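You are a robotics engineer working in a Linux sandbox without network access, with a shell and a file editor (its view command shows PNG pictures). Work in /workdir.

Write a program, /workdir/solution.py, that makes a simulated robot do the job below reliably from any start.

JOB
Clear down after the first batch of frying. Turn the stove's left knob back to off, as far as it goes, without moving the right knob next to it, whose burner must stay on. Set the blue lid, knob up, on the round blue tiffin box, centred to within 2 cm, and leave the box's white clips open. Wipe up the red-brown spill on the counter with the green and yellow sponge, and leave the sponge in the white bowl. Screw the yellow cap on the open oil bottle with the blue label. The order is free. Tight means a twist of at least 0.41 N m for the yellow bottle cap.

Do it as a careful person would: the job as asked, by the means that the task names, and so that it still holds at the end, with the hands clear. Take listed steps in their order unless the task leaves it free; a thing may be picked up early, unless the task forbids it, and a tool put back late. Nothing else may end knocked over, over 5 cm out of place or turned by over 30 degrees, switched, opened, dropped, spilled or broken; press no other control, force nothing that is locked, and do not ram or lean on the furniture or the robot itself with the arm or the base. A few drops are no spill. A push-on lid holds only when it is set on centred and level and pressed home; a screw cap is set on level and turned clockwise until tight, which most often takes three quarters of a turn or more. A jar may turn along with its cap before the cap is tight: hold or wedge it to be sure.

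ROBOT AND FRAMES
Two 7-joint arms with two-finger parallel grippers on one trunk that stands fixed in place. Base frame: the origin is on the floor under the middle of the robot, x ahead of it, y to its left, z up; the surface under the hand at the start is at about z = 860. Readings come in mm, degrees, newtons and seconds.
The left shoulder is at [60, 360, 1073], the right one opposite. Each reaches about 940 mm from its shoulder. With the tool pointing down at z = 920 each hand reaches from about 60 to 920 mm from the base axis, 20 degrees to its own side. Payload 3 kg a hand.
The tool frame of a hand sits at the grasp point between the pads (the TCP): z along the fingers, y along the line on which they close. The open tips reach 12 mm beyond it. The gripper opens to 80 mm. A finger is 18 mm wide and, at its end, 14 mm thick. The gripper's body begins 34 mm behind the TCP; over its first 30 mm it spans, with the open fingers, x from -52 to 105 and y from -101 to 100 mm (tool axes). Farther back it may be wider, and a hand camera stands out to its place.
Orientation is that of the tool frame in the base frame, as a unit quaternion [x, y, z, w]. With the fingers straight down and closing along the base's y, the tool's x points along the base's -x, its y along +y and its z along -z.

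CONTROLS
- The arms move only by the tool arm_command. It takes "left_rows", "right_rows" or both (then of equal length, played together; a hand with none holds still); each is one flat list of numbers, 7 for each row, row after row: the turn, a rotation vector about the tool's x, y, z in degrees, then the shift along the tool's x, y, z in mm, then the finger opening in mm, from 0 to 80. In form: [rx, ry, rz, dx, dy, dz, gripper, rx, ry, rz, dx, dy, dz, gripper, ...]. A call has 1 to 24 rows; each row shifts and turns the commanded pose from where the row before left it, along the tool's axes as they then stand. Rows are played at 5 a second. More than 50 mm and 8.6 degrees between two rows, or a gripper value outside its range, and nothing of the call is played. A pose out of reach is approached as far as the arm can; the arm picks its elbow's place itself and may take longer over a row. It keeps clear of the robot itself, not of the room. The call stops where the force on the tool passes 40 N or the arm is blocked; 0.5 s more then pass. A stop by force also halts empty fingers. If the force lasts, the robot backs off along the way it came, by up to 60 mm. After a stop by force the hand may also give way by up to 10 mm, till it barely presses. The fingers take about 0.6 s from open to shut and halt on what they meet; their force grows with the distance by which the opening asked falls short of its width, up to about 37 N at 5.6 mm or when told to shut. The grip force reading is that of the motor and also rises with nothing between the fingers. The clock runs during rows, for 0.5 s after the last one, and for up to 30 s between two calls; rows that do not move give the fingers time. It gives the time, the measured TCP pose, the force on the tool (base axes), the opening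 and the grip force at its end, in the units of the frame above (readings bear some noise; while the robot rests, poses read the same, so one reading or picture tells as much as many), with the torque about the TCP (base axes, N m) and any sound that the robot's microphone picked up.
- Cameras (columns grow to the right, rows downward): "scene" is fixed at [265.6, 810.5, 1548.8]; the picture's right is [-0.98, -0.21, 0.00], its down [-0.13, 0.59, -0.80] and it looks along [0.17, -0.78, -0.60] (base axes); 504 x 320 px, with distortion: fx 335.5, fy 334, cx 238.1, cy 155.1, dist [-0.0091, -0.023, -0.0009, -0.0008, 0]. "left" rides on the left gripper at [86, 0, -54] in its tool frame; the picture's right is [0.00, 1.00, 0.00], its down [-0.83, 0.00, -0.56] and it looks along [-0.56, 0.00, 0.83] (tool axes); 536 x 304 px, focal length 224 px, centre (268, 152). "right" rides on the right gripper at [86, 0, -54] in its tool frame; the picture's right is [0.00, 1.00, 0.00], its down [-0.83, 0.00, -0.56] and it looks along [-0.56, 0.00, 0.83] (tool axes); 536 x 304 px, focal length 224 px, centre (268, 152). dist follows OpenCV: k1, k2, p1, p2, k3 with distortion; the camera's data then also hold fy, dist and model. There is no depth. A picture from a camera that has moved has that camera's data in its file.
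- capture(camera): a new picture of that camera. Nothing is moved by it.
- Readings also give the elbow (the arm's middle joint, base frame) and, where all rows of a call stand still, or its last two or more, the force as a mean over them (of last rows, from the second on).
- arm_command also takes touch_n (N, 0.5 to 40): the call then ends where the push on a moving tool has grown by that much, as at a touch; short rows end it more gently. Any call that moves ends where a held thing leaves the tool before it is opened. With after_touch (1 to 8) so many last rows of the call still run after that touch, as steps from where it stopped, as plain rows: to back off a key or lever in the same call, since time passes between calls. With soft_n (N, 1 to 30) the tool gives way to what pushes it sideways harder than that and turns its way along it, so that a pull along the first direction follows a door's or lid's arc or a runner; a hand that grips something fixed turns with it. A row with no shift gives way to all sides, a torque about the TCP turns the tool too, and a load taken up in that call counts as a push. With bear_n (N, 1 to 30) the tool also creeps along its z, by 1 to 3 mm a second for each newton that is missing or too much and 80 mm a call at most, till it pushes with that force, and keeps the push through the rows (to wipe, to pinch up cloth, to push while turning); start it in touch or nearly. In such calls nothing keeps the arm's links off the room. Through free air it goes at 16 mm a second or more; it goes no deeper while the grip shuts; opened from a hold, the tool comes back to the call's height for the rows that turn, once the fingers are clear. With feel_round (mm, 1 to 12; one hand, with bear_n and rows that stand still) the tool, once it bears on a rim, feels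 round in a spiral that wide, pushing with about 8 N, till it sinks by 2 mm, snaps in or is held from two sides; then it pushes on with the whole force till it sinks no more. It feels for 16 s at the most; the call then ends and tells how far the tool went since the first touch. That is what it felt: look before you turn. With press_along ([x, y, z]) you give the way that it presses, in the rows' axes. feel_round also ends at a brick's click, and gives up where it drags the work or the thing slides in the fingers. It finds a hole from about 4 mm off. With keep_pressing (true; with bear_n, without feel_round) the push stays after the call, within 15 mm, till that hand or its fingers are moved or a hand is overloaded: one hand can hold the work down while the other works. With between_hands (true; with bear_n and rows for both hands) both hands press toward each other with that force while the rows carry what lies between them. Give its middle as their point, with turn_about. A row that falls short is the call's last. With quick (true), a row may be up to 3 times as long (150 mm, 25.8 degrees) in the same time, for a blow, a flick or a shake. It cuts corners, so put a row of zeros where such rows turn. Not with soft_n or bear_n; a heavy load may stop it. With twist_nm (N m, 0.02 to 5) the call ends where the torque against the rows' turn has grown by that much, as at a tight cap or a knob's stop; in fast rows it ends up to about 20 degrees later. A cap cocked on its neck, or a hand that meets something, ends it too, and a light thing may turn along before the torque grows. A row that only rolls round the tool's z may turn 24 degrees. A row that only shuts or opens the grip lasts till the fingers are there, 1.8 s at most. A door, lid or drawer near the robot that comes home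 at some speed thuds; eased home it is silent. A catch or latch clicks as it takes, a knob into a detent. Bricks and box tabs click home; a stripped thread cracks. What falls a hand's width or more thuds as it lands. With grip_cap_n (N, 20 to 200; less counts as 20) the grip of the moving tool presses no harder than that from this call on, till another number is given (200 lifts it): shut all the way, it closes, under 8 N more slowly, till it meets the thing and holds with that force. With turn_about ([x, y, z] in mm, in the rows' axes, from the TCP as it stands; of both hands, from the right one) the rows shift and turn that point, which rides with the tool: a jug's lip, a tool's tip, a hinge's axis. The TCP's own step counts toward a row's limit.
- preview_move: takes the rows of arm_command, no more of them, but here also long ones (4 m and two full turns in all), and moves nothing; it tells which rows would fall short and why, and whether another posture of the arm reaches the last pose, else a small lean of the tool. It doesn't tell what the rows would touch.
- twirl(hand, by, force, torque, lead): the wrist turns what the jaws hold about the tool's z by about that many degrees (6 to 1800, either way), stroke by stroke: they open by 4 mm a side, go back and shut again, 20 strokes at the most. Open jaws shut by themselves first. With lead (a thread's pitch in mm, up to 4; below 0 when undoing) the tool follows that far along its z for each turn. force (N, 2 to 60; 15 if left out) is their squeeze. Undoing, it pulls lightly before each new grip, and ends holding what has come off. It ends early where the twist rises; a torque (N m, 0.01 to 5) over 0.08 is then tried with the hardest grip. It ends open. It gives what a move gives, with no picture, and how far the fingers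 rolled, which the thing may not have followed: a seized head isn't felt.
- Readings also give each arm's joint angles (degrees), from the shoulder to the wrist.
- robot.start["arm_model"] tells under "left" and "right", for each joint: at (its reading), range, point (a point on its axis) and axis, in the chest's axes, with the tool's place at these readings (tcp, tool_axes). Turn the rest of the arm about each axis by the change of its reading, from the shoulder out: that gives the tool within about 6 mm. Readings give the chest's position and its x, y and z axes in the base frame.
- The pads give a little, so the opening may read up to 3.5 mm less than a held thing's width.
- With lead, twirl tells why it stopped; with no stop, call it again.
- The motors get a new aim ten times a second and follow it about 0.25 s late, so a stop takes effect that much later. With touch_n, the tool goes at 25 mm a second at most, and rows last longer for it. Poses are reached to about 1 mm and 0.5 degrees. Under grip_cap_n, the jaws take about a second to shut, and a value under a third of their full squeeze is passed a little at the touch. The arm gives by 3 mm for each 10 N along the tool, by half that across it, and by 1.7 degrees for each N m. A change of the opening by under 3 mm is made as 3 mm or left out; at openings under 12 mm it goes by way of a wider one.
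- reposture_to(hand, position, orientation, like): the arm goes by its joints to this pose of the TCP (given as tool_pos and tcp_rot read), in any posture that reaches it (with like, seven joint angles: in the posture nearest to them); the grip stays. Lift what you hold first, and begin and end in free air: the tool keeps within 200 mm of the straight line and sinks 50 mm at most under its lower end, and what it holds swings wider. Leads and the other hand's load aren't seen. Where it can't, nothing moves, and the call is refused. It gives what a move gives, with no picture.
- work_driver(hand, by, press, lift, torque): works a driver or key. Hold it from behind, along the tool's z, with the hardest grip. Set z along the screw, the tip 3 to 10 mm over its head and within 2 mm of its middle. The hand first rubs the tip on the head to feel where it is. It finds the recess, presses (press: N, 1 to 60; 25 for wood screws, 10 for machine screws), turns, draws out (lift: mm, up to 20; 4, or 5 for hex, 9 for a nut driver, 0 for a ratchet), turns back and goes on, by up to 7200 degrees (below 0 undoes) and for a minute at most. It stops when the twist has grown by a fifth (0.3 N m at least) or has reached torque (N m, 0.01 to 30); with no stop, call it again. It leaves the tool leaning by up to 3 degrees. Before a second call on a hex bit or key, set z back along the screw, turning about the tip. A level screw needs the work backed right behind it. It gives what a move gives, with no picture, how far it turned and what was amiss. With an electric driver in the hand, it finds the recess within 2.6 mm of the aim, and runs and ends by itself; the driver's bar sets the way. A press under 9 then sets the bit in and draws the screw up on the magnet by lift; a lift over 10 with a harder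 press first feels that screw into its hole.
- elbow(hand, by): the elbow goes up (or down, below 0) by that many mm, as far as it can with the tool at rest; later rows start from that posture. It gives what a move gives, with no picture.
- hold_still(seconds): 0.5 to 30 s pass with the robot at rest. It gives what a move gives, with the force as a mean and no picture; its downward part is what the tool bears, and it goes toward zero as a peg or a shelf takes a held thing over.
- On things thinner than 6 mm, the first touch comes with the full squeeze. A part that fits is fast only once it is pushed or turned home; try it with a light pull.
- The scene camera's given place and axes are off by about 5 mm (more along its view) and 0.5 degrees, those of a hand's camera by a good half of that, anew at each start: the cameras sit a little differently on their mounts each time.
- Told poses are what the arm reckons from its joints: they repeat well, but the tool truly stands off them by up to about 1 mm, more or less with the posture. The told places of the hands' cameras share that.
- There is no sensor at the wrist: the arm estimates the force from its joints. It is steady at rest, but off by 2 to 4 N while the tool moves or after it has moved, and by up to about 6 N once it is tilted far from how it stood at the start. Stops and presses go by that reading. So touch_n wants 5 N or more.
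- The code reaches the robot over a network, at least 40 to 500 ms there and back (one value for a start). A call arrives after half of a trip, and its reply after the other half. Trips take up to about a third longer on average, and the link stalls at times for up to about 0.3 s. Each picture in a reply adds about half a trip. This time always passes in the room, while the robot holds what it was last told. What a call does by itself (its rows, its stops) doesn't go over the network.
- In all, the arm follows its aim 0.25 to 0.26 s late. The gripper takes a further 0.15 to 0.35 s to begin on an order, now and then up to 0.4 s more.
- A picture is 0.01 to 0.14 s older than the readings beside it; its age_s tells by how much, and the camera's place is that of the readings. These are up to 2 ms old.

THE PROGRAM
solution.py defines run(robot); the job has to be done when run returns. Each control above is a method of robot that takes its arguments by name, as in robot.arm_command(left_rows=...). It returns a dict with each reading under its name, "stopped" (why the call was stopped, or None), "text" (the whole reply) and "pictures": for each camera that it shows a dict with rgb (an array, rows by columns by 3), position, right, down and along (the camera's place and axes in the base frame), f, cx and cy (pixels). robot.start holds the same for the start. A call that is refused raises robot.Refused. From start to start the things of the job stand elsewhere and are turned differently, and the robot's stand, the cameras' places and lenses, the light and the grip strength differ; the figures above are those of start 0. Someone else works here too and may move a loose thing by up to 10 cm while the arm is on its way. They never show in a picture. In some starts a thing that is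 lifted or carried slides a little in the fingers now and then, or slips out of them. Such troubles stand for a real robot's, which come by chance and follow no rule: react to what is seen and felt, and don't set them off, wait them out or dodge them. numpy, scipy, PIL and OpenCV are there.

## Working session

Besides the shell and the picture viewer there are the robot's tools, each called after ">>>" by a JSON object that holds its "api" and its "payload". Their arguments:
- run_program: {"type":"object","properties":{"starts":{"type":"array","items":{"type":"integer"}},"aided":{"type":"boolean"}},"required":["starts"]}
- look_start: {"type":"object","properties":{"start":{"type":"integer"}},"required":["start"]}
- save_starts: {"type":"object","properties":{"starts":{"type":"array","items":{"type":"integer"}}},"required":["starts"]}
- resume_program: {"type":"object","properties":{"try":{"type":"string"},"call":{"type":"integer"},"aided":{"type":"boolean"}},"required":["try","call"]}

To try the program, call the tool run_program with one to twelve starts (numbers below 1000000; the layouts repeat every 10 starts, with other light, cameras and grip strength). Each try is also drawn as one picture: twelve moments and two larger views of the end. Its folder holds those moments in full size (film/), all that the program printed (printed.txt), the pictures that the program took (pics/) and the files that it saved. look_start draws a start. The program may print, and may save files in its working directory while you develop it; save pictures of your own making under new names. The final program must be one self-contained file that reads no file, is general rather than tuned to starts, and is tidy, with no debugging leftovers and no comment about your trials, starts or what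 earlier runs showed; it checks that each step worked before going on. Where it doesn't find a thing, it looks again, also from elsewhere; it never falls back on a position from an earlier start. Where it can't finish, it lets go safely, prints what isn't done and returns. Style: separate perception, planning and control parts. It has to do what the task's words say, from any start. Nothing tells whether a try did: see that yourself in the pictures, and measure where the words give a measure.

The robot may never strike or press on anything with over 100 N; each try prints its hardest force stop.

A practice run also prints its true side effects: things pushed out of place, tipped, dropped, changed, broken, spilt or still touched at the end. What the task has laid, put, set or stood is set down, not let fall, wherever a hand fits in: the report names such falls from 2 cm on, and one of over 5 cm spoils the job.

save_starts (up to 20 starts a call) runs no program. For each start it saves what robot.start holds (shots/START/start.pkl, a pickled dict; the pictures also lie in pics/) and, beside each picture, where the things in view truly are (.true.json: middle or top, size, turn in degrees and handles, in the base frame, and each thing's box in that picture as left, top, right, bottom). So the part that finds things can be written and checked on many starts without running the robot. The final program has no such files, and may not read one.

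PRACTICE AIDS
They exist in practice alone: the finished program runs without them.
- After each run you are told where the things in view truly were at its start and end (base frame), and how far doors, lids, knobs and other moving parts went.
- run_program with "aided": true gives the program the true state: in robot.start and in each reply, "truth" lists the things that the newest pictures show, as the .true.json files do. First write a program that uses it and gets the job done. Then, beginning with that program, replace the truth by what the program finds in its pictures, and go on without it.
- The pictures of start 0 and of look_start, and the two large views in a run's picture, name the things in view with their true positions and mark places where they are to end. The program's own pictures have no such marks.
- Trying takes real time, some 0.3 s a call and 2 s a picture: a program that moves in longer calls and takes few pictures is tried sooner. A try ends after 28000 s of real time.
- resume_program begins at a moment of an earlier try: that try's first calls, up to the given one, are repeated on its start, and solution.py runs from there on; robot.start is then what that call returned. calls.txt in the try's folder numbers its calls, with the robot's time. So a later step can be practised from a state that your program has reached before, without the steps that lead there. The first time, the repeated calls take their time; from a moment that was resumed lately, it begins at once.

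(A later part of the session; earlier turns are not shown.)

>>> {"api": "run_program", "payload": {"starts": [208,301,302,303,304,305,306,307,308,309,310,311]}}

```text
start 208: the program ran to its end; ended at 435 s after 226 calls; force stops 0; side effects: none; picture: runs/037_start208/film.png
truly, at the start (base frame, mm): left stove knob middle [934.0, 105.0, 906.0], turned to 90.0 degrees (shut 0.0, open 170.0); tiffin lid middle [401.0, 318.0, 879.0], turned 81.0 degrees; blue tiffin box middle [658.0, 301.0, 903.0], turned -18.0 degrees; sponge middle [306.0, 165.0, 876.0]; mixing bowl top [416.0, -320.0, 868.0], turned 95.0 degrees; blue oil bottle middle [400.0, -71.0, 961.0], turned -170.0 degrees; right stove knob middle [934.0, 15.0, 906.0], turned to 90.0 degrees (shut 0.0, open 170.0); front tiffin clip middle [584.0, 234.0, 906.0], turned to 100.0 degrees (shut 0.0, open 100.0); back tiffin clip middle [624.0, 394.0, 906.0], turned to 100.0 degrees (shut 0.0, open 100.0); kadai pan middle [674.0, -140.0, 908.0], turned -90.0 degrees; mustard cup middle [602.0, -301.0, 885.0], turned -90.0 degrees; salt jar lid middle [879.0, -156.0, 967.0], turned -90.0 degrees; spice spoon middle [687.0, -381.0, 907.0], turned -110.0 degrees; side tiffin clip middle [755.0, 277.0, 906.0], turned to 100.0 degrees (shut 0.0, open 100.0); coriander cup middle [663.0, -311.0, 885.0], turned -90.0 degrees; chilli cup middle [624.0, -359.0, 885.0], turned -90.0 degrees
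truly, at the end (base frame, mm): left stove knob middle [934.0, 105.0, 906.0], turned to -0.0 degrees (shut 0.0, open 170.0); tiffin lid middle [660.0, 302.0, 960.0], turned 81.0 degrees; blue tiffin box middle [658.0, 301.0, 903.0], turned -18.0 degrees; sponge middle [415.0, -320.0, 900.0]; mixing bowl top [416.0, -320.0, 868.0], turned 95.0 degrees; blue oil bottle middle [399.0, -71.0, 961.0], turned -167.0 degrees; right stove knob middle [934.0, 15.0, 906.0], turned to 90.0 degrees (shut 0.0, open 170.0); yellow bottle cap middle [399.0, -71.0, 1057.0], turned -87.0 degrees; cereal bowl middle [416.0, -320.0, 894.0], turned 95.0 degrees; front tiffin clip middle [584.0, 234.0, 906.0], turned to 100.0 degrees (shut 0.0, open 100.0)
truly, parts that move: left stove knob turns from 0 (shut) to 170 (open) degrees: 90 at the start, -0 to 90 on the way, -0 at the end; right stove knob turns from 0 (shut) to 170 (open) degrees: 90 at the start, 90 to 90 on the way, 90 at the end; front tiffin clip turns from 0 (shut) to 100 (open) degrees: 100 at the start, 100 to 100 on the way, 100 at the end; back tiffin clip turns from 0 (shut) to 100 (open) degrees: 100 at the start, 100 to 100 on the way, 100 at the end; side tiffin clip turns from 0 (shut) to 100 (open) degrees: 100 at the start, 100 to 100 on the way, 100 at the end; left counter cupboard door turns from 0 (shut) to 108 (open) degrees: 0 at the start, 0 to 0 on the way, 0 at the end
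Done: calibrate the hand cameras.
Done: turn the left knob off.
Done: wipe up the spill.
Done: leave the sponge in the bowl.
Done: screw the cap on the oil bottle.
Done: set the lid on the box.
calls 226 cpu 55

start 301: the program ran to its end; ended at 446 s after 206 calls; force stops 1, the hardest at 40 N; side effects: none; picture: runs/037_start301/film.png
truly, at the start (base frame, mm): left stove knob middle [934.0, 55.0, 906.0], turned to 90.0 degrees (shut 0.0, open 170.0); tiffin lid middle [320.0, 211.0, 879.0], turned 171.0 degrees; blue tiffin box middle [570.0, 243.0, 903.0], turned 57.0 degrees; sponge middle [318.0, 76.0, 876.0]; mixing bowl top [396.0, -414.0, 868.0], turned 163.0 degrees; blue oil bottle middle [314.0, -173.0, 961.0], turned 41.0 degrees; right stove knob middle [934.0, -35.0, 906.0], turned to 90.0 degrees (shut 0.0, open 170.0); back tiffin clip middle [471.0, 235.0, 906.0], turned to 100.0 degrees (shut 0.0, open 100.0); front tiffin clip middle [615.0, 154.0, 906.0], turned to 100.0 degrees (shut 0.0, open 100.0); side tiffin clip middle [619.0, 330.0, 906.0], turned to 100.0 degrees (shut 0.0, open 100.0); cereal bowl middle [396.0, -414.0, 894.0], turned 163.0 degrees; mustard cup middle [602.0, -351.0, 885.0], turned -90.0 degrees; cumin cup middle [562.0, -400.0, 885.0], turned -90.0 degrees; kadai pan middle [674.0, -190.0, 908.0], turned -90.0 degrees
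truly, at the end (base frame, mm): left stove knob middle [934.0, 55.0, 906.0], turned to -0.0 degrees (shut 0.0, open 170.0); tiffin lid middle [572.0, 243.0, 960.0], turned 172.0 degrees; blue tiffin box middle [570.0, 243.0, 903.0], turned 57.0 degrees; sponge middle [397.0, -414.0, 900.0]; mixing bowl top [396.0, -414.0, 868.0], turned 163.0 degrees; blue oil bottle middle [312.0, -174.0, 961.0], turned 44.0 degrees; right stove knob middle [934.0, -35.0, 906.0], turned to 90.0 degrees (shut 0.0, open 170.0); yellow bottle cap middle [312.0, -174.0, 1057.0], turned -123.0 degrees; back tiffin clip middle [471.0, 235.0, 906.0], turned to 100.0 degrees (shut 0.0, open 100.0); cereal bowl middle [396.0, -414.0, 894.0], turned 163.0 degrees
truly, parts that move: left stove knob turns from 0 (shut) to 170 (open) degrees: 90 at the start, -0 to 90 on the way, -0 at the end; right stove knob turns from 0 (shut) to 170 (open) degrees: 90 at the start, 90 to 90 on the way, 90 at the end; back tiffin clip turns from 0 (shut) to 100 (open) degrees: 100 at the start, 100 to 100 on the way, 100 at the end; front tiffin clip turns from 0 (shut) to 100 (open) degrees: 100 at the start, 100 to 100 on the way, 100 at the end; side tiffin clip turns from 0 (shut) to 100 (open) degrees: 100 at the start, 100 to 100 on the way, 100 at the end; left counter cupboard door turns from 0 (shut) to 108 (open) degrees: 0 at the start, 0 to 0 on the way, 0 at the end
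Done: calibrate the hand cameras.
Done: turn the left knob off.
Done: wipe up the spill.
Done: leave the sponge in the bowl.
Done: screw the cap on the oil bottle.
Done: set the lid on the box.
calls 206 cpu 93

start 302: the program ran to its end; ended at 404 s after 202 calls; force stops 0; side effects: none; picture: runs/037_start302/film.png
truly, at the start (base frame, mm): left stove knob middle [934.0, 105.0, 906.0], turned to 90.0 degrees (shut 0.0, open 170.0); tiffin lid middle [455.0, 273.0, 879.0], turned -45.0 degrees; blue tiffin box middle [762.0, 283.0, 903.0], turned 23.0 degrees; sponge middle [387.0, 59.0, 876.0]; mixing bowl top [345.0, -338.0, 868.0], turned 9.0 degrees; blue oil bottle middle [436.0, -71.0, 961.0], turned 99.0 degrees; right stove knob middle [934.0, 15.0, 906.0], turned to 90.0 degrees (shut 0.0, open 170.0); back tiffin clip middle [675.0, 331.0, 906.0], turned to 100.0 degrees (shut 0.0, open 100.0); kadai pan middle [674.0, -140.0, 908.0], turned -90.0 degrees; cereal bowl middle [345.0, -338.0, 894.0], turned 9.0 degrees; mustard cup middle [602.0, -301.0, 885.0], turned -90.0 degrees; cumin cup middle [562.0, -350.0, 885.0], turned -90.0 degrees
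truly, at the end (base frame, mm): left stove knob middle [934.0, 105.0, 906.0], turned to -0.0 degrees (shut 0.0, open 170.0); tiffin lid middle [763.0, 283.0, 960.0], turned -35.0 degrees; blue tiffin box middle [762.0, 283.0, 903.0], turned 23.0 degrees; sponge middle [345.0, -338.0, 900.0]; mixing bowl top [345.0, -338.0, 868.0], turned 9.0 degrees; blue oil bottle middle [435.0, -68.0, 961.0], turned 104.0 degrees; right stove knob middle [934.0, 15.0, 906.0], turned to 90.0 degrees (shut 0.0, open 170.0); yellow bottle cap middle [435.0, -68.0, 1057.0], turned -85.0 degrees; cereal bowl middle [345.0, -338.0, 894.0], turned 9.0 degrees
truly, parts that move: left stove knob turns from 0 (shut) to 170 (open) degrees: 90 at the start, -0 to 90 on the way, -0 at the end; right stove knob turns from 0 (shut) to 170 (open) degrees: 90 at the start, 90 to 90 on the way, 90 at the end; back tiffin clip turns from 0 (shut) to 100 (open) degrees: 100 at the start, 100 to 100 on the way, 100 at the end; front tiffin clip turns from 0 (shut) to 100 (open) degrees: 100 at the start, 100 to 100 on the way, 100 at the end; side tiffin clip turns from 0 (shut) to 100 (open) degrees: 100 at the start, 100 to 100 on the way, 100 at the end; left counter cupboard door turns from 0 (shut) to 108 (open) degrees: 0 at the start, 0 to 0 on the way, 0 at the end
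Done: calibrate the hand cameras.
Done: turn the left knob off.
Done: wipe up the spill.
Done: leave the sponge in the bowl.
Done: screw the cap on the oil bottle.
Done: set the lid on the box.
calls 202 cpu 51

start 303: the program ran to its end; ended at 446 s after 203 calls; force stops 1, the hardest at 40 N; side effects: none; picture: runs/037_start303/film.png
truly, at the start (base frame, mm): left stove knob middle [934.0, 105.0, 906.0], turned to 90.0 degrees (shut 0.0, open 170.0); tiffin lid middle [386.0, 390.0, 879.0], turned 142.0 degrees; blue tiffin box middle [730.0, 315.0, 903.0], turned 83.0 degrees; sponge middle [362.0, 72.0, 876.0]; blue oil bottle middle [412.0, -147.0, 961.0], turned -31.0 degrees; right stove knob middle [934.0, 15.0, 906.0], turned to 90.0 degrees (shut 0.0, open 170.0); back tiffin clip middle [645.0, 264.0, 906.0], turned to 100.0 degrees (shut 0.0, open 100.0); kadai pan middle [674.0, -140.0, 908.0], turned -90.0 degrees; salt jar lid middle [879.0, -156.0, 967.0], turned -90.0 degrees; mustard cup middle [602.0, -301.0, 885.0], turned -90.0 degrees; coriander cup middle [663.0, -311.0, 885.0], turned -90.0 degrees; spice spoon middle [687.0, -381.0, 907.0], turned -110.0 degrees; side tiffin clip middle [735.0, 414.0, 906.0], turned to 100.0 degrees (shut 0.0, open 100.0); blue work mat middle [734.0, -83.0, 861.0], turned -90.0 degrees; front tiffin clip middle [810.0, 255.0, 906.0], turned to 100.0 degrees (shut 0.0, open 100.0); chilli cup middle [624.0, -359.0, 885.0], turned -90.0 degrees
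truly, at the end (base frame, mm): left stove knob middle [934.0, 105.0, 906.0], turned to -0.0 degrees (shut 0.0, open 170.0); tiffin lid middle [732.0, 314.0, 960.0], turned 142.0 degrees; blue tiffin box middle [730.0, 315.0, 903.0], turned 83.0 degrees; sponge middle [410.0, -331.0, 901.0]; mixing bowl top [410.0, -331.0, 868.0], turned 4.0 degrees; blue oil bottle middle [413.0, -146.0, 961.0], turned -32.0 degrees; right stove knob middle [934.0, 15.0, 906.0], turned to 90.0 degrees (shut 0.0, open 170.0); yellow bottle cap middle [413.0, -146.0, 1057.0], turned -85.0 degrees; cereal bowl middle [410.0, -331.0, 894.0], turned 4.0 degrees
truly, parts that move: left stove knob turns from 0 (shut) to 170 (open) degrees: 90 at the start, -0 to 90 on the way, -0 at the end; right stove knob turns from 0 (shut) to 170 (open) degrees: 90 at the start, 90 to 90 on the way, 90 at the end; back tiffin clip turns from 0 (shut) to 100 (open) degrees: 100 at the start, 100 to 100 on the way, 100 at the end; side tiffin clip turns from 0 (shut) to 100 (open) degrees: 100 at the start, 100 to 100 on the way, 100 at the end; front tiffin clip turns from 0 (shut) to 100 (open) degrees: 100 at the start, 100 to 100 on the way, 100 at the end; left counter cupboard door turns from 0 (shut) to 108 (open) degrees: 0 at the start, 0 to 0 on the way, 0 at the end
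Done: calibrate the hand cameras.
Done: turn the left knob off.
Done: wipe up the spill.
Done: leave the sponge in the bowl.
Done: screw the cap on the oil bottle.
Done: set the lid on the box.
calls 203 cpu 47

start 304: the program ran to its end; ended at 457 s after 211 calls; force stops 0; side effects: none; picture: runs/037_start304/film.png
truly, at the start (base frame, mm): left stove knob middle [934.0, 5.0, 906.0], turned to 90.0 degrees (shut 0.0, open 170.0); tiffin lid middle [349.0, 285.0, 879.0], turned -93.0 degrees; blue tiffin box middle [568.0, 132.0, 903.0], turned -3.0 degrees; sponge middle [275.0, 72.0, 876.0]; mixing bowl top [397.0, -372.0, 868.0], turned 93.0 degrees; blue oil bottle middle [454.0, -218.0, 961.0], turned -115.0 degrees; right stove knob middle [934.0, -85.0, 906.0], turned to 90.0 degrees (shut 0.0, open 170.0); back tiffin clip middle [512.0, 214.0, 906.0], turned to 100.0 degrees (shut 0.0, open 100.0); front tiffin clip middle [513.0, 49.0, 906.0], turned to 100.0 degrees (shut 0.0, open 100.0); side tiffin clip middle [668.0, 133.0, 906.0], turned to 100.0 degrees (shut 0.0, open 100.0); kadai pan middle [674.0, -240.0, 908.0], turned -90.0 degrees; mustard cup middle [602.0, -401.0, 885.0], turned -90.0 degrees; semolina plate middle [665.0, 430.0, 873.0], turned -90.0 degrees
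truly, at the end (base frame, mm): left stove knob middle [934.0, 5.0, 906.0], turned to -0.0 degrees (shut 0.0, open 170.0); tiffin lid middle [570.0, 132.0, 960.0], turned -93.0 degrees; blue tiffin box middle [568.0, 132.0, 903.0], turned -4.0 degrees; sponge middle [397.0, -371.0, 900.0]; mixing bowl top [397.0, -372.0, 868.0], turned 93.0 degrees; blue oil bottle middle [453.0, -217.0, 961.0], turned -120.0 degrees; right stove knob middle [934.0, -85.0, 906.0], turned to 90.0 degrees (shut 0.0, open 170.0); yellow bottle cap middle [453.0, -217.0, 1057.0], turned -100.0 degrees; cereal bowl middle [397.0, -372.0, 894.0], turned 93.0 degrees; back tiffin clip middle [512.0, 214.0, 906.0], turned to 100.0 degrees (shut 0.0, open 100.0)
truly, parts that move: left stove knob turns from 0 (shut) to 170 (open) degrees: 90 at the start, -0 to 90 on the way, -0 at the end; right stove knob turns from 0 (shut) to 170 (open) degrees: 90 at the start, 90 to 90 on the way, 90 at the end; back tiffin clip turns from 0 (shut) to 100 (open) degrees: 100 at the start, 100 to 100 on the way, 100 at the end; front tiffin clip turns from 0 (shut) to 100 (open) degrees: 100 at the start, 100 to 100 on the way, 100 at the end; side tiffin clip turns from 0 (shut) to 100 (open) degrees: 100 at the start, 100 to 100 on the way, 100 at the end; left counter cupboard door turns from 0 (shut) to 108 (open) degrees: 0 at the start, 0 to 0 on the way, 0 at the end; top counter unit drawer slides from 0 (shut) to 475 (open) mm: 0 at the start, 0 to 0 on the way, 0 at the end
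Done: calibrate the hand cameras.
Done: turn the left knob off.
Done: wipe up the spill.
Done: leave the sponge in the bowl.
Done: screw the cap on the oil bottle.
Done: set the lid on the box.
calls 211 cpu 52

start 305: the program ran to its end; ended at 405 s after 201 calls; force stops 1, the hardest at 40 N; side effects: none; picture: runs/037_start305/film.png
truly, at the start (base frame, mm): left stove knob middle [934.0, 55.0, 906.0], turned to 90.0 degrees (shut 0.0, open 170.0); tiffin lid middle [309.0, 357.0, 879.0], turned 19.0 degrees; blue tiffin box middle [668.0, 266.0, 903.0], turned -76.0 degrees; sponge middle [365.0, 98.0, 876.0]; blue oil bottle middle [314.0, -169.0, 961.0], turned -83.0 degrees; right stove knob middle [934.0, -35.0, 906.0], turned to 90.0 degrees (shut 0.0, open 170.0); front tiffin clip middle [572.0, 294.0, 906.0], turned to 100.0 degrees (shut 0.0, open 100.0); side tiffin clip middle [698.0, 171.0, 906.0], turned to 100.0 degrees (shut 0.0, open 100.0); back tiffin clip middle [730.0, 344.0, 906.0], turned to 100.0 degrees (shut 0.0, open 100.0); yellow bottle cap middle [320.0, -80.0, 868.0], turned -90.0 degrees; kadai pan middle [674.0, -190.0, 908.0], turned -90.0 degrees
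truly, at the end (base frame, mm): left stove knob middle [934.0, 55.0, 906.0], turned to -0.0 degrees (shut 0.0, open 170.0); tiffin lid middle [669.0, 267.0, 960.0], turned 19.0 degrees; blue tiffin box middle [668.0, 266.0, 903.0], turned -76.0 degrees; sponge middle [316.0, -395.0, 901.0]; mixing bowl top [317.0, -397.0, 868.0], turned -38.0 degrees; blue oil bottle middle [314.0, -169.0, 961.0], turned -81.0 degrees; right stove knob middle [934.0, -35.0, 906.0], turned to 90.0 degrees (shut 0.0, open 170.0); yellow bottle cap middle [314.0, -169.0, 1057.0], turned -83.0 degrees; cereal bowl middle [317.0, -397.0, 894.0], turned -38.0 degrees; front tiffin clip middle [572.0, 294.0, 906.0], turned to 100.0 degrees (shut 0.0, open 100.0)
truly, parts that move: left stove knob turns from 0 (shut) to 170 (open) degrees: 90 at the start, -0 to 90 on the way, -0 at the end; right stove knob turns from 0 (shut) to 170 (open) degrees: 90 at the start, 90 to 90 on the way, 90 at the end; front tiffin clip turns from 0 (shut) to 100 (open) degrees: 100 at the start, 100 to 100 on the way, 100 at the end; side tiffin clip turns from 0 (shut) to 100 (open) degrees: 100 at the start, 100 to 100 on the way, 100 at the end; back tiffin clip turns from 0 (shut) to 100 (open) degrees: 100 at the start, 100 to 100 on the way, 100 at the end; left counter cupboard door turns from 0 (shut) to 108 (open) degrees: 0 at the start, 0 to 0 on the way, 0 at the end; top counter unit drawer slides from 0 (shut) to 475 (open) mm: 0 at the start, 0 to 0 on the way, 0 at the end
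Done: calibrate the hand cameras.
Done: turn the left knob off.
Done: wipe up the spill.
Done: leave the sponge in the bowl.
Done: screw the cap on the oil bottle.
Done: set the lid on the box.
calls 201 cpu 93

start 306: the program ran to its end; ended at 437 s after 201 calls; force stops 1, the hardest at 40 N; side effects: none; picture: runs/037_start306/film.png
truly, at the start (base frame, mm): left stove knob middle [934.0, 105.0, 906.0], turned to 90.0 degrees (shut 0.0, open 170.0); tiffin lid middle [314.0, 291.0, 879.0], turned -148.0 degrees; blue tiffin box middle [515.0, 253.0, 903.0], turned 20.0 degrees; sponge middle [320.0, 96.0, 876.0]; mixing bowl top [353.0, -352.0, 868.0], turned -15.0 degrees; blue oil bottle middle [475.0, -112.0, 961.0], turned -87.0 degrees; right stove knob middle [934.0, 15.0, 906.0], turned to 90.0 degrees (shut 0.0, open 170.0); side tiffin clip middle [606.0, 294.0, 906.0], turned to 100.0 degrees (shut 0.0, open 100.0); back tiffin clip middle [430.0, 305.0, 906.0], turned to 100.0 degrees (shut 0.0, open 100.0); front tiffin clip middle [498.0, 155.0, 906.0], turned to 100.0 degrees (shut 0.0, open 100.0); kadai pan middle [674.0, -140.0, 908.0], turned -90.0 degrees; mustard cup middle [602.0, -301.0, 885.0], turned -90.0 degrees; semolina plate middle [665.0, 530.0, 873.0], turned -90.0 degrees; cumin cup middle [562.0, -350.0, 885.0], turned -90.0 degrees; coriander cup middle [663.0, -311.0, 885.0], turned -90.0 degrees; chilli cup middle [624.0, -359.0, 885.0], turned -90.0 degrees
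truly, at the end (base frame, mm): left stove knob middle [934.0, 105.0, 906.0], turned to -0.0 degrees (shut 0.0, open 170.0); tiffin lid middle [515.0, 251.0, 960.0], turned -147.0 degrees; blue tiffin box middle [515.0, 253.0, 903.0], turned 20.0 degrees; sponge middle [352.0, -353.0, 900.0]; mixing bowl top [353.0, -352.0, 868.0], turned -15.0 degrees; blue oil bottle middle [475.0, -112.0, 961.0], turned -85.0 degrees; right stove knob middle [934.0, 15.0, 906.0], turned to 90.0 degrees (shut 0.0, open 170.0); yellow bottle cap middle [475.0, -112.0, 1057.0], turned -83.0 degrees; back tiffin clip middle [430.0, 305.0, 906.0], turned to 100.0 degrees (shut 0.0, open 100.0); cereal bowl middle [353.0, -352.0, 894.0], turned -15.0 degrees; front tiffin clip middle [498.0, 155.0, 906.0], turned to 100.0 degrees (shut 0.0, open 100.0)
truly, parts that move: left stove knob turns from 0 (shut) to 170 (open) degrees: 90 at the start, -0 to 90 on the way, -0 at the end; right stove knob turns from 0 (shut) to 170 (open) degrees: 90 at the start, 90 to 90 on the way, 90 at the end; side tiffin clip turns from 0 (shut) to 100 (open) degrees: 100 at the start, 100 to 100 on the way, 100 at the end; back tiffin clip turns from 0 (shut) to 100 (open) degrees: 100 at the start, 100 to 100 on the way, 100 at the end; front tiffin clip turns from 0 (shut) to 100 (open) degrees: 100 at the start, 100 to 100 on the way, 100 at the end; left counter cupboard door turns from 0 (shut) to 108 (open) degrees: 0 at the start, 0 to 0 on the way, 0 at the end; top counter unit drawer slides from 0 (shut) to 475 (open) mm: 0 at the start, 0 to 0 on the way, 0 at the end
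Done: calibrate the hand cameras.
Done: turn the left knob off.
Done: wipe up the spill.
Done: leave the sponge in the bowl.
Done: screw the cap on the oil bottle.
Done: set the lid on the box.
calls 201 cpu 47

start 307: the program ran to its end; ended at 453 s after 218 calls; force stops 0; side effects: none; picture: runs/037_start307/film.png
truly, at the start (base frame, mm): left stove knob middle [934.0, 105.0, 906.0], turned to 90.0 degrees (shut 0.0, open 170.0); tiffin lid middle [385.0, 274.0, 879.0], turned 87.0 degrees; blue tiffin box middle [599.0, 272.0, 903.0], turned 19.0 degrees; sponge middle [311.0, 110.0, 876.0]; blue oil bottle middle [358.0, -104.0, 961.0], turned -94.0 degrees; right stove knob middle [934.0, 15.0, 906.0], turned to 90.0 degrees (shut 0.0, open 170.0); kadai pan middle [674.0, -140.0, 908.0], turned -90.0 degrees; mustard cup middle [602.0, -301.0, 885.0], turned -90.0 degrees; back tiffin clip middle [515.0, 326.0, 906.0], turned to 100.0 degrees (shut 0.0, open 100.0); coriander cup middle [663.0, -311.0, 885.0], turned -90.0 degrees; front tiffin clip middle [580.0, 174.0, 906.0], turned to 100.0 degrees (shut 0.0, open 100.0); salt jar lid middle [879.0, -156.0, 967.0], turned -90.0 degrees; spice spoon middle [687.0, -381.0, 907.0], turned -110.0 degrees; chilli cup middle [624.0, -359.0, 885.0], turned -90.0 degrees; cumin cup middle [563.0, -349.0, 885.0], turned -90.0 degrees; round spice box middle [624.0, -359.0, 890.0], turned -90.0 degrees
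truly, at the end (base frame, mm): left stove knob middle [934.0, 105.0, 906.0], turned to -0.0 degrees (shut 0.0, open 170.0); tiffin lid middle [601.0, 272.0, 960.0], turned 87.0 degrees; blue tiffin box middle [599.0, 272.0, 903.0], turned 19.0 degrees; sponge middle [316.0, -316.0, 901.0]; mixing bowl top [318.0, -315.0, 868.0], turned -141.0 degrees; blue oil bottle middle [358.0, -104.0, 961.0], turned -95.0 degrees; right stove knob middle [934.0, 15.0, 906.0], turned to 90.0 degrees (shut 0.0, open 170.0); yellow bottle cap middle [358.0, -104.0, 1057.0], turned -86.0 degrees; cereal bowl middle [318.0, -315.0, 894.0], turned -141.0 degrees; back tiffin clip middle [515.0, 326.0, 906.0], turned to 100.0 degrees (shut 0.0, open 100.0)
truly, parts that move: left stove knob turns from 0 (shut) to 170 (open) degrees: 90 at the start, -0 to 90 on the way, -0 at the end; right stove knob turns from 0 (shut) to 170 (open) degrees: 90 at the start, 90 to 90 on the way, 90 at the end; back tiffin clip turns from 0 (shut) to 100 (open) degrees: 100 at the start, 100 to 100 on the way, 100 at the end; front tiffin clip turns from 0 (shut) to 100 (open) degrees: 100 at the start, 100 to 100 on the way, 100 at the end; side tiffin clip turns from 0 (shut) to 100 (open) degrees: 100 at the start, 100 to 100 on the way, 100 at the end; left counter cupboard door turns from 0 (shut) to 108 (open) degrees: 0 at the start, 0 to 0 on the way, 0 at the end
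Done: calibrate the hand cameras.
Done: turn the left knob off.
Done: wipe up the spill.
Done: leave the sponge in the bowl.
Done: screw the cap on the oil bottle.
Done: set the lid on the box.
calls 218 cpu 83

start 308: the program ran to its end; ended at 442 s after 233 calls; force stops 0; side effects: none; picture: runs/037_start308/film.png
truly, at the start (base frame, mm): left stove knob middle [934.0, 105.0, 906.0], turned to 90.0 degrees (shut 0.0, open 170.0); tiffin lid middle [401.0, 318.0, 879.0], turned 81.0 degrees; blue tiffin box middle [658.0, 301.0, 903.0], turned -18.0 degrees; sponge middle [306.0, 165.0, 876.0]; mixing bowl top [416.0, -320.0, 868.0], turned 95.0 degrees; blue oil bottle middle [400.0, -71.0, 961.0], turned -170.0 degrees; right stove knob middle [934.0, 15.0, 906.0], turned to 90.0 degrees (shut 0.0, open 170.0); front tiffin clip middle [584.0, 234.0, 906.0], turned to 100.0 degrees (shut 0.0, open 100.0); back tiffin clip middle [624.0, 395.0, 906.0], turned to 100.0 degrees (shut 0.0, open 100.0); kadai pan middle [674.0, -140.0, 908.0], turned -90.0 degrees; cereal bowl middle [416.0, -320.0, 894.0], turned 95.0 degrees; yellow bottle cap middle [320.0, -30.0, 868.0], turned -90.0 degrees; side tiffin clip middle [755.0, 277.0, 906.0], turned to 100.0 degrees (shut 0.0, open 100.0)
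truly, at the end (base frame, mm): left stove knob middle [934.0, 105.0, 906.0], turned to -0.0 degrees (shut 0.0, open 170.0); tiffin lid middle [659.0, 301.0, 960.0], turned 81.0 degrees; blue tiffin box middle [658.0, 301.0, 903.0], turned -18.0 degrees; sponge middle [417.0, -320.0, 900.0]; mixing bowl top [416.0, -320.0, 868.0], turned 95.0 degrees; blue oil bottle middle [400.0, -70.0, 961.0], turned -168.0 degrees; right stove knob middle [934.0, 15.0, 906.0], turned to 90.0 degrees (shut 0.0, open 170.0); yellow bottle cap middle [400.0, -70.0, 1057.0], turned -91.0 degrees; cereal bowl middle [416.0, -320.0, 894.0], turned 95.0 degrees; front tiffin clip middle [584.0, 234.0, 906.0], turned to 100.0 degrees (shut 0.0, open 100.0)
truly, parts that move: left stove knob turns from 0 (shut) to 170 (open) degrees: 90 at the start, -0 to 90 on the way, -0 at the end; right stove knob turns from 0 (shut) to 170 (open) degrees: 90 at the start, 90 to 90 on the way, 90 at the end; front tiffin clip turns from 0 (shut) to 100 (open) degrees: 100 at the start, 100 to 100 on the way, 100 at the end; back tiffin clip turns from 0 (shut) to 100 (open) degrees: 100 at the start, 100 to 100 on the way, 100 at the end; side tiffin clip turns from 0 (shut) to 100 (open) degrees: 100 at the start, 100 to 100 on the way, 100 at the end; left counter cupboard door turns from 0 (shut) to 108 (open) degrees: 0 at the start, 0 to 0 on the way, 0 at the end
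Done: calibrate the hand cameras.
Done: turn the left knob off.
Done: wipe up the spill.
Done: leave the sponge in the bowl.
Done: screw the cap on the oil bottle.
Done: set the lid on the box.
calls 233 cpu 57

start 309: the program ran to its end; ended at 367 s after 199 calls; force stops 0; side effects: none; picture: runs/037_start309/film.png
truly, at the start (base frame, mm): left stove knob middle [934.0, 105.0, 906.0], turned to 90.0 degrees (shut 0.0, open 170.0); tiffin lid middle [441.0, 279.0, 879.0], turned -94.0 degrees; blue tiffin box middle [428.0, 489.0, 903.0], turned 39.0 degrees; sponge middle [364.0, 93.0, 876.0]; blue oil bottle middle [451.0, -49.0, 961.0], turned 92.0 degrees; right stove knob middle [934.0, 15.0, 906.0], turned to 90.0 degrees (shut 0.0, open 170.0); kadai pan middle [674.0, -140.0, 908.0], turned -90.0 degrees; salt jar lid middle [879.0, -156.0, 967.0], turned -90.0 degrees; front tiffin clip middle [444.0, 391.0, 906.0], turned to 100.0 degrees (shut 0.0, open 100.0); mustard cup middle [602.0, -301.0, 885.0], turned -90.0 degrees; coriander cup middle [663.0, -311.0, 885.0], turned -90.0 degrees; blue work mat middle [734.0, -83.0, 861.0], turned -90.0 degrees; spice spoon middle [687.0, -381.0, 907.0], turned -110.0 degrees; white salt jar middle [879.0, -156.0, 917.0], turned -90.0 degrees; chilli cup middle [624.0, -359.0, 885.0], turned -90.0 degrees; cumin cup middle [562.0, -350.0, 885.0], turned -90.0 degrees
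truly, at the end (base frame, mm): left stove knob middle [934.0, 105.0, 906.0], turned to -0.0 degrees (shut 0.0, open 170.0); tiffin lid middle [429.0, 489.0, 960.0], turned -84.0 degrees; blue tiffin box middle [428.0, 489.0, 903.0], turned 39.0 degrees; sponge middle [330.0, -183.0, 900.0]; mixing bowl top [330.0, -183.0, 868.0], turned -83.0 degrees; blue oil bottle middle [450.0, -49.0, 961.0], turned 92.0 degrees; right stove knob middle [934.0, 15.0, 906.0], turned to 90.0 degrees (shut 0.0, open 170.0); yellow bottle cap middle [450.0, -49.0, 1057.0], turned -52.0 degrees; front tiffin clip middle [444.0, 391.0, 906.0], turned to 100.0 degrees (shut 0.0, open 100.0); cereal bowl middle [330.0, -183.0, 894.0], turned -83.0 degrees; back tiffin clip middle [331.0, 511.0, 906.0], turned to 100.0 degrees (shut 0.0, open 100.0)
truly, parts that move: left stove knob turns from 0 (shut) to 170 (open) degrees: 90 at the start, -0 to 90 on the way, -0 at the end; right stove knob turns from 0 (shut) to 170 (open) degrees: 90 at the start, 90 to 90 on the way, 90 at the end; front tiffin clip turns from 0 (shut) to 100 (open) degrees: 100 at the start, 100 to 100 on the way, 100 at the end; back tiffin clip turns from 0 (shut) to 100 (open) degrees: 100 at the start, 100 to 100 on the way, 100 at the end; side tiffin clip turns from 0 (shut) to 100 (open) degrees: 100 at the start, 100 to 100 on the way, 100 at the end; left counter cupboard door turns from 0 (shut) to 108 (open) degrees: 0 at the start, 0 to 0 on the way, 0 at the end; top counter unit drawer slides from 0 (shut) to 475 (open) mm: 0 at the start, 0 to 0 on the way, 0 at the end
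Done: calibrate the hand cameras.
Done: turn the left knob off.
Done: wipe up the spill.
Done: leave the sponge in the bowl.
Done: screw the cap on the oil bottle.
Done: set the lid on the box.
calls 199 cpu 45

start 310: the program ran to its end; ended at 488 s after 221 calls; force stops 0; side effects: none; picture: runs/037_start310/film.png
truly, at the start (base frame, mm): left stove knob middle [934.0, 5.0, 906.0], turned to 90.0 degrees (shut 0.0, open 170.0); tiffin lid middle [325.0, 308.0, 879.0], turned 164.0 degrees; blue tiffin box middle [626.0, 216.0, 903.0], turned -175.0 degrees; sponge middle [319.0, 7.0, 876.0]; mixing bowl top [385.0, -388.0, 868.0], turned -125.0 degrees; blue oil bottle middle [406.0, -117.0, 961.0], turned -8.0 degrees; right stove knob middle [934.0, -85.0, 906.0], turned to 90.0 degrees (shut 0.0, open 170.0); side tiffin clip middle [528.0, 200.0, 906.0], turned to 100.0 degrees (shut 0.0, open 100.0); front tiffin clip middle [667.0, 307.0, 906.0], turned to 100.0 degrees (shut 0.0, open 100.0); back tiffin clip middle [694.0, 144.0, 906.0], turned to 100.0 degrees (shut 0.0, open 100.0); kadai pan middle [674.0, -240.0, 908.0], turned -90.0 degrees; mustard cup middle [602.0, -401.0, 885.0], turned -90.0 degrees; cereal bowl middle [385.0, -388.0, 894.0], turned -125.0 degrees; cumin cup middle [563.0, -449.0, 885.0], turned -90.0 degrees; coriander cup middle [663.0, -411.0, 885.0], turned -90.0 degrees; semolina plate middle [665.0, 430.0, 873.0], turned -90.0 degrees
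truly, at the end (base frame, mm): left stove knob middle [934.0, 5.0, 906.0], turned to -0.0 degrees (shut 0.0, open 170.0); tiffin lid middle [629.0, 216.0, 960.0], turned 175.0 degrees; blue tiffin box middle [626.0, 216.0, 903.0], turned -175.0 degrees; sponge middle [385.0, -388.0, 900.0]; mixing bowl top [385.0, -388.0, 868.0], turned -125.0 degrees; blue oil bottle middle [406.0, -118.0, 961.0], turned -14.0 degrees; right stove knob middle [934.0, -85.0, 906.0], turned to 90.0 degrees (shut 0.0, open 170.0); yellow bottle cap middle [406.0, -118.0, 1057.0], turned -88.0 degrees; cereal bowl middle [385.0, -388.0, 894.0], turned -125.0 degrees; side tiffin clip middle [528.0, 200.0, 906.0], turned to 100.0 degrees (shut 0.0, open 100.0)
truly, parts that move: left stove knob turns from 0 (shut) to 170 (open) degrees: 90 at the start, -0 to 90 on the way, -0 at the end; right stove knob turns from 0 (shut) to 170 (open) degrees: 90 at the start, 90 to 90 on the way, 90 at the end; side tiffin clip turns from 0 (shut) to 100 (open) degrees: 100 at the start, 100 to 100 on the way, 100 at the end; front tiffin clip turns from 0 (shut) to 100 (open) degrees: 100 at the start, 100 to 100 on the way, 100 at the end; back tiffin clip turns from 0 (shut) to 100 (open) degrees: 100 at the start, 100 to 100 on the way, 100 at the end; left counter cupboard door turns from 0 (shut) to 108 (open) degrees: 0 at the start, 0 to 0 on the way, 0 at the end; top counter unit drawer slides from 0 (shut) to 475 (open) mm: 0 at the start, 0 to 0 on the way, 0 at the end; second counter unit drawer slides from 0 (shut) to 475 (open) mm: 0 at the start, 0 to 0 on the way, 0 at the end
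Done: calibrate the hand cameras.
Done: turn the left knob off.
Done: wipe up the spill.
Done: leave the sponge in the bowl.
Done: screw the cap on the oil bottle.
Done: set the lid on the box.
calls 221 cpu 60

start 311: the program ran to its end; ended at 581 s after 252 calls; force stops 0; side effects: none; picture: runs/037_start311/film.png
truly, at the start (base frame, mm): left stove knob middle [934.0, 55.0, 906.0], turned to 90.0 degrees (shut 0.0, open 170.0); tiffin lid middle [320.0, 211.0, 879.0], turned 171.0 degrees; blue tiffin box middle [570.0, 243.0, 903.0], turned 57.0 degrees; sponge middle [318.0, 76.0, 876.0]; blue oil bottle middle [314.0, -173.0, 961.0], turned 41.0 degrees; right stove knob middle [934.0, -35.0, 906.0], turned to 90.0 degrees (shut 0.0, open 170.0); kadai pan middle [674.0, -190.0, 908.0], turned -90.0 degrees; mustard cup middle [602.0, -351.0, 885.0], turned -90.0 degrees; spice spoon middle [687.0, -431.0, 907.0], turned -110.0 degrees; coriander cup middle [663.0, -361.0, 885.0], turned -90.0 degrees; chilli cup middle [624.0, -409.0, 885.0], turned -90.0 degrees; cumin cup middle [562.0, -400.0, 885.0], turned -90.0 degrees; round spice box middle [624.0, -409.0, 890.0], turned -90.0 degrees; salt jar lid middle [879.0, -206.0, 967.0], turned -90.0 degrees; turmeric cup middle [685.0, -419.0, 885.0], turned -90.0 degrees; back tiffin clip middle [471.0, 235.0, 906.0], turned to 100.0 degrees (shut 0.0, open 100.0)
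truly, at the end (base frame, mm): left stove knob middle [934.0, 55.0, 906.0], turned to -0.0 degrees (shut 0.0, open 170.0); tiffin lid middle [569.0, 239.0, 963.0], turned 171.0 degrees; blue tiffin box middle [570.0, 243.0, 903.0], turned 57.0 degrees; sponge middle [396.0, -415.0, 901.0]; mixing bowl top [396.0, -414.0, 868.0], turned 163.0 degrees; blue oil bottle middle [317.0, -173.0, 961.0], turned 44.0 degrees; right stove knob middle [934.0, -35.0, 906.0], turned to 90.0 degrees (shut 0.0, open 170.0); yellow bottle cap middle [317.0, -173.0, 1057.0], turned -127.0 degrees; back tiffin clip middle [471.0, 234.0, 906.0], turned to 100.0 degrees (shut 0.0, open 100.0); cereal bowl middle [396.0, -414.0, 894.0], turned 163.0 degrees
truly, parts that move: left stove knob turns from 0 (shut) to 170 (open) degrees: 90 at the start, -0 to 90 on the way, -0 at the end; right stove knob turns from 0 (shut) to 170 (open) degrees: 90 at the start, 90 to 90 on the way, 90 at the end; back tiffin clip turns from 0 (shut) to 100 (open) degrees: 100 at the start, 100 to 100 on the way, 100 at the end; front tiffin clip turns from 0 (shut) to 100 (open) degrees: 100 at the start, 100 to 100 on the way, 100 at the end; side tiffin clip turns from 0 (shut) to 100 (open) degrees: 100 at the start, 100 to 100 on the way, 100 at the end; left counter cupboard door turns from 0 (shut) to 108 (open) degrees: 0 at the start, 0 to 0 on the way, 0 at the end; top counter unit drawer slides from 0 (shut) to 475 (open) mm: 0 at the start, 0 to 0 on the way, 0 at the end
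Done: calibrate the hand cameras.
Done: turn the left knob off.
Done: wipe up the spill.
Done: leave the sponge in the bowl.
Done: screw the cap on the oil bottle.
Done: set the lid on the box.
calls 252 cpu 105
```

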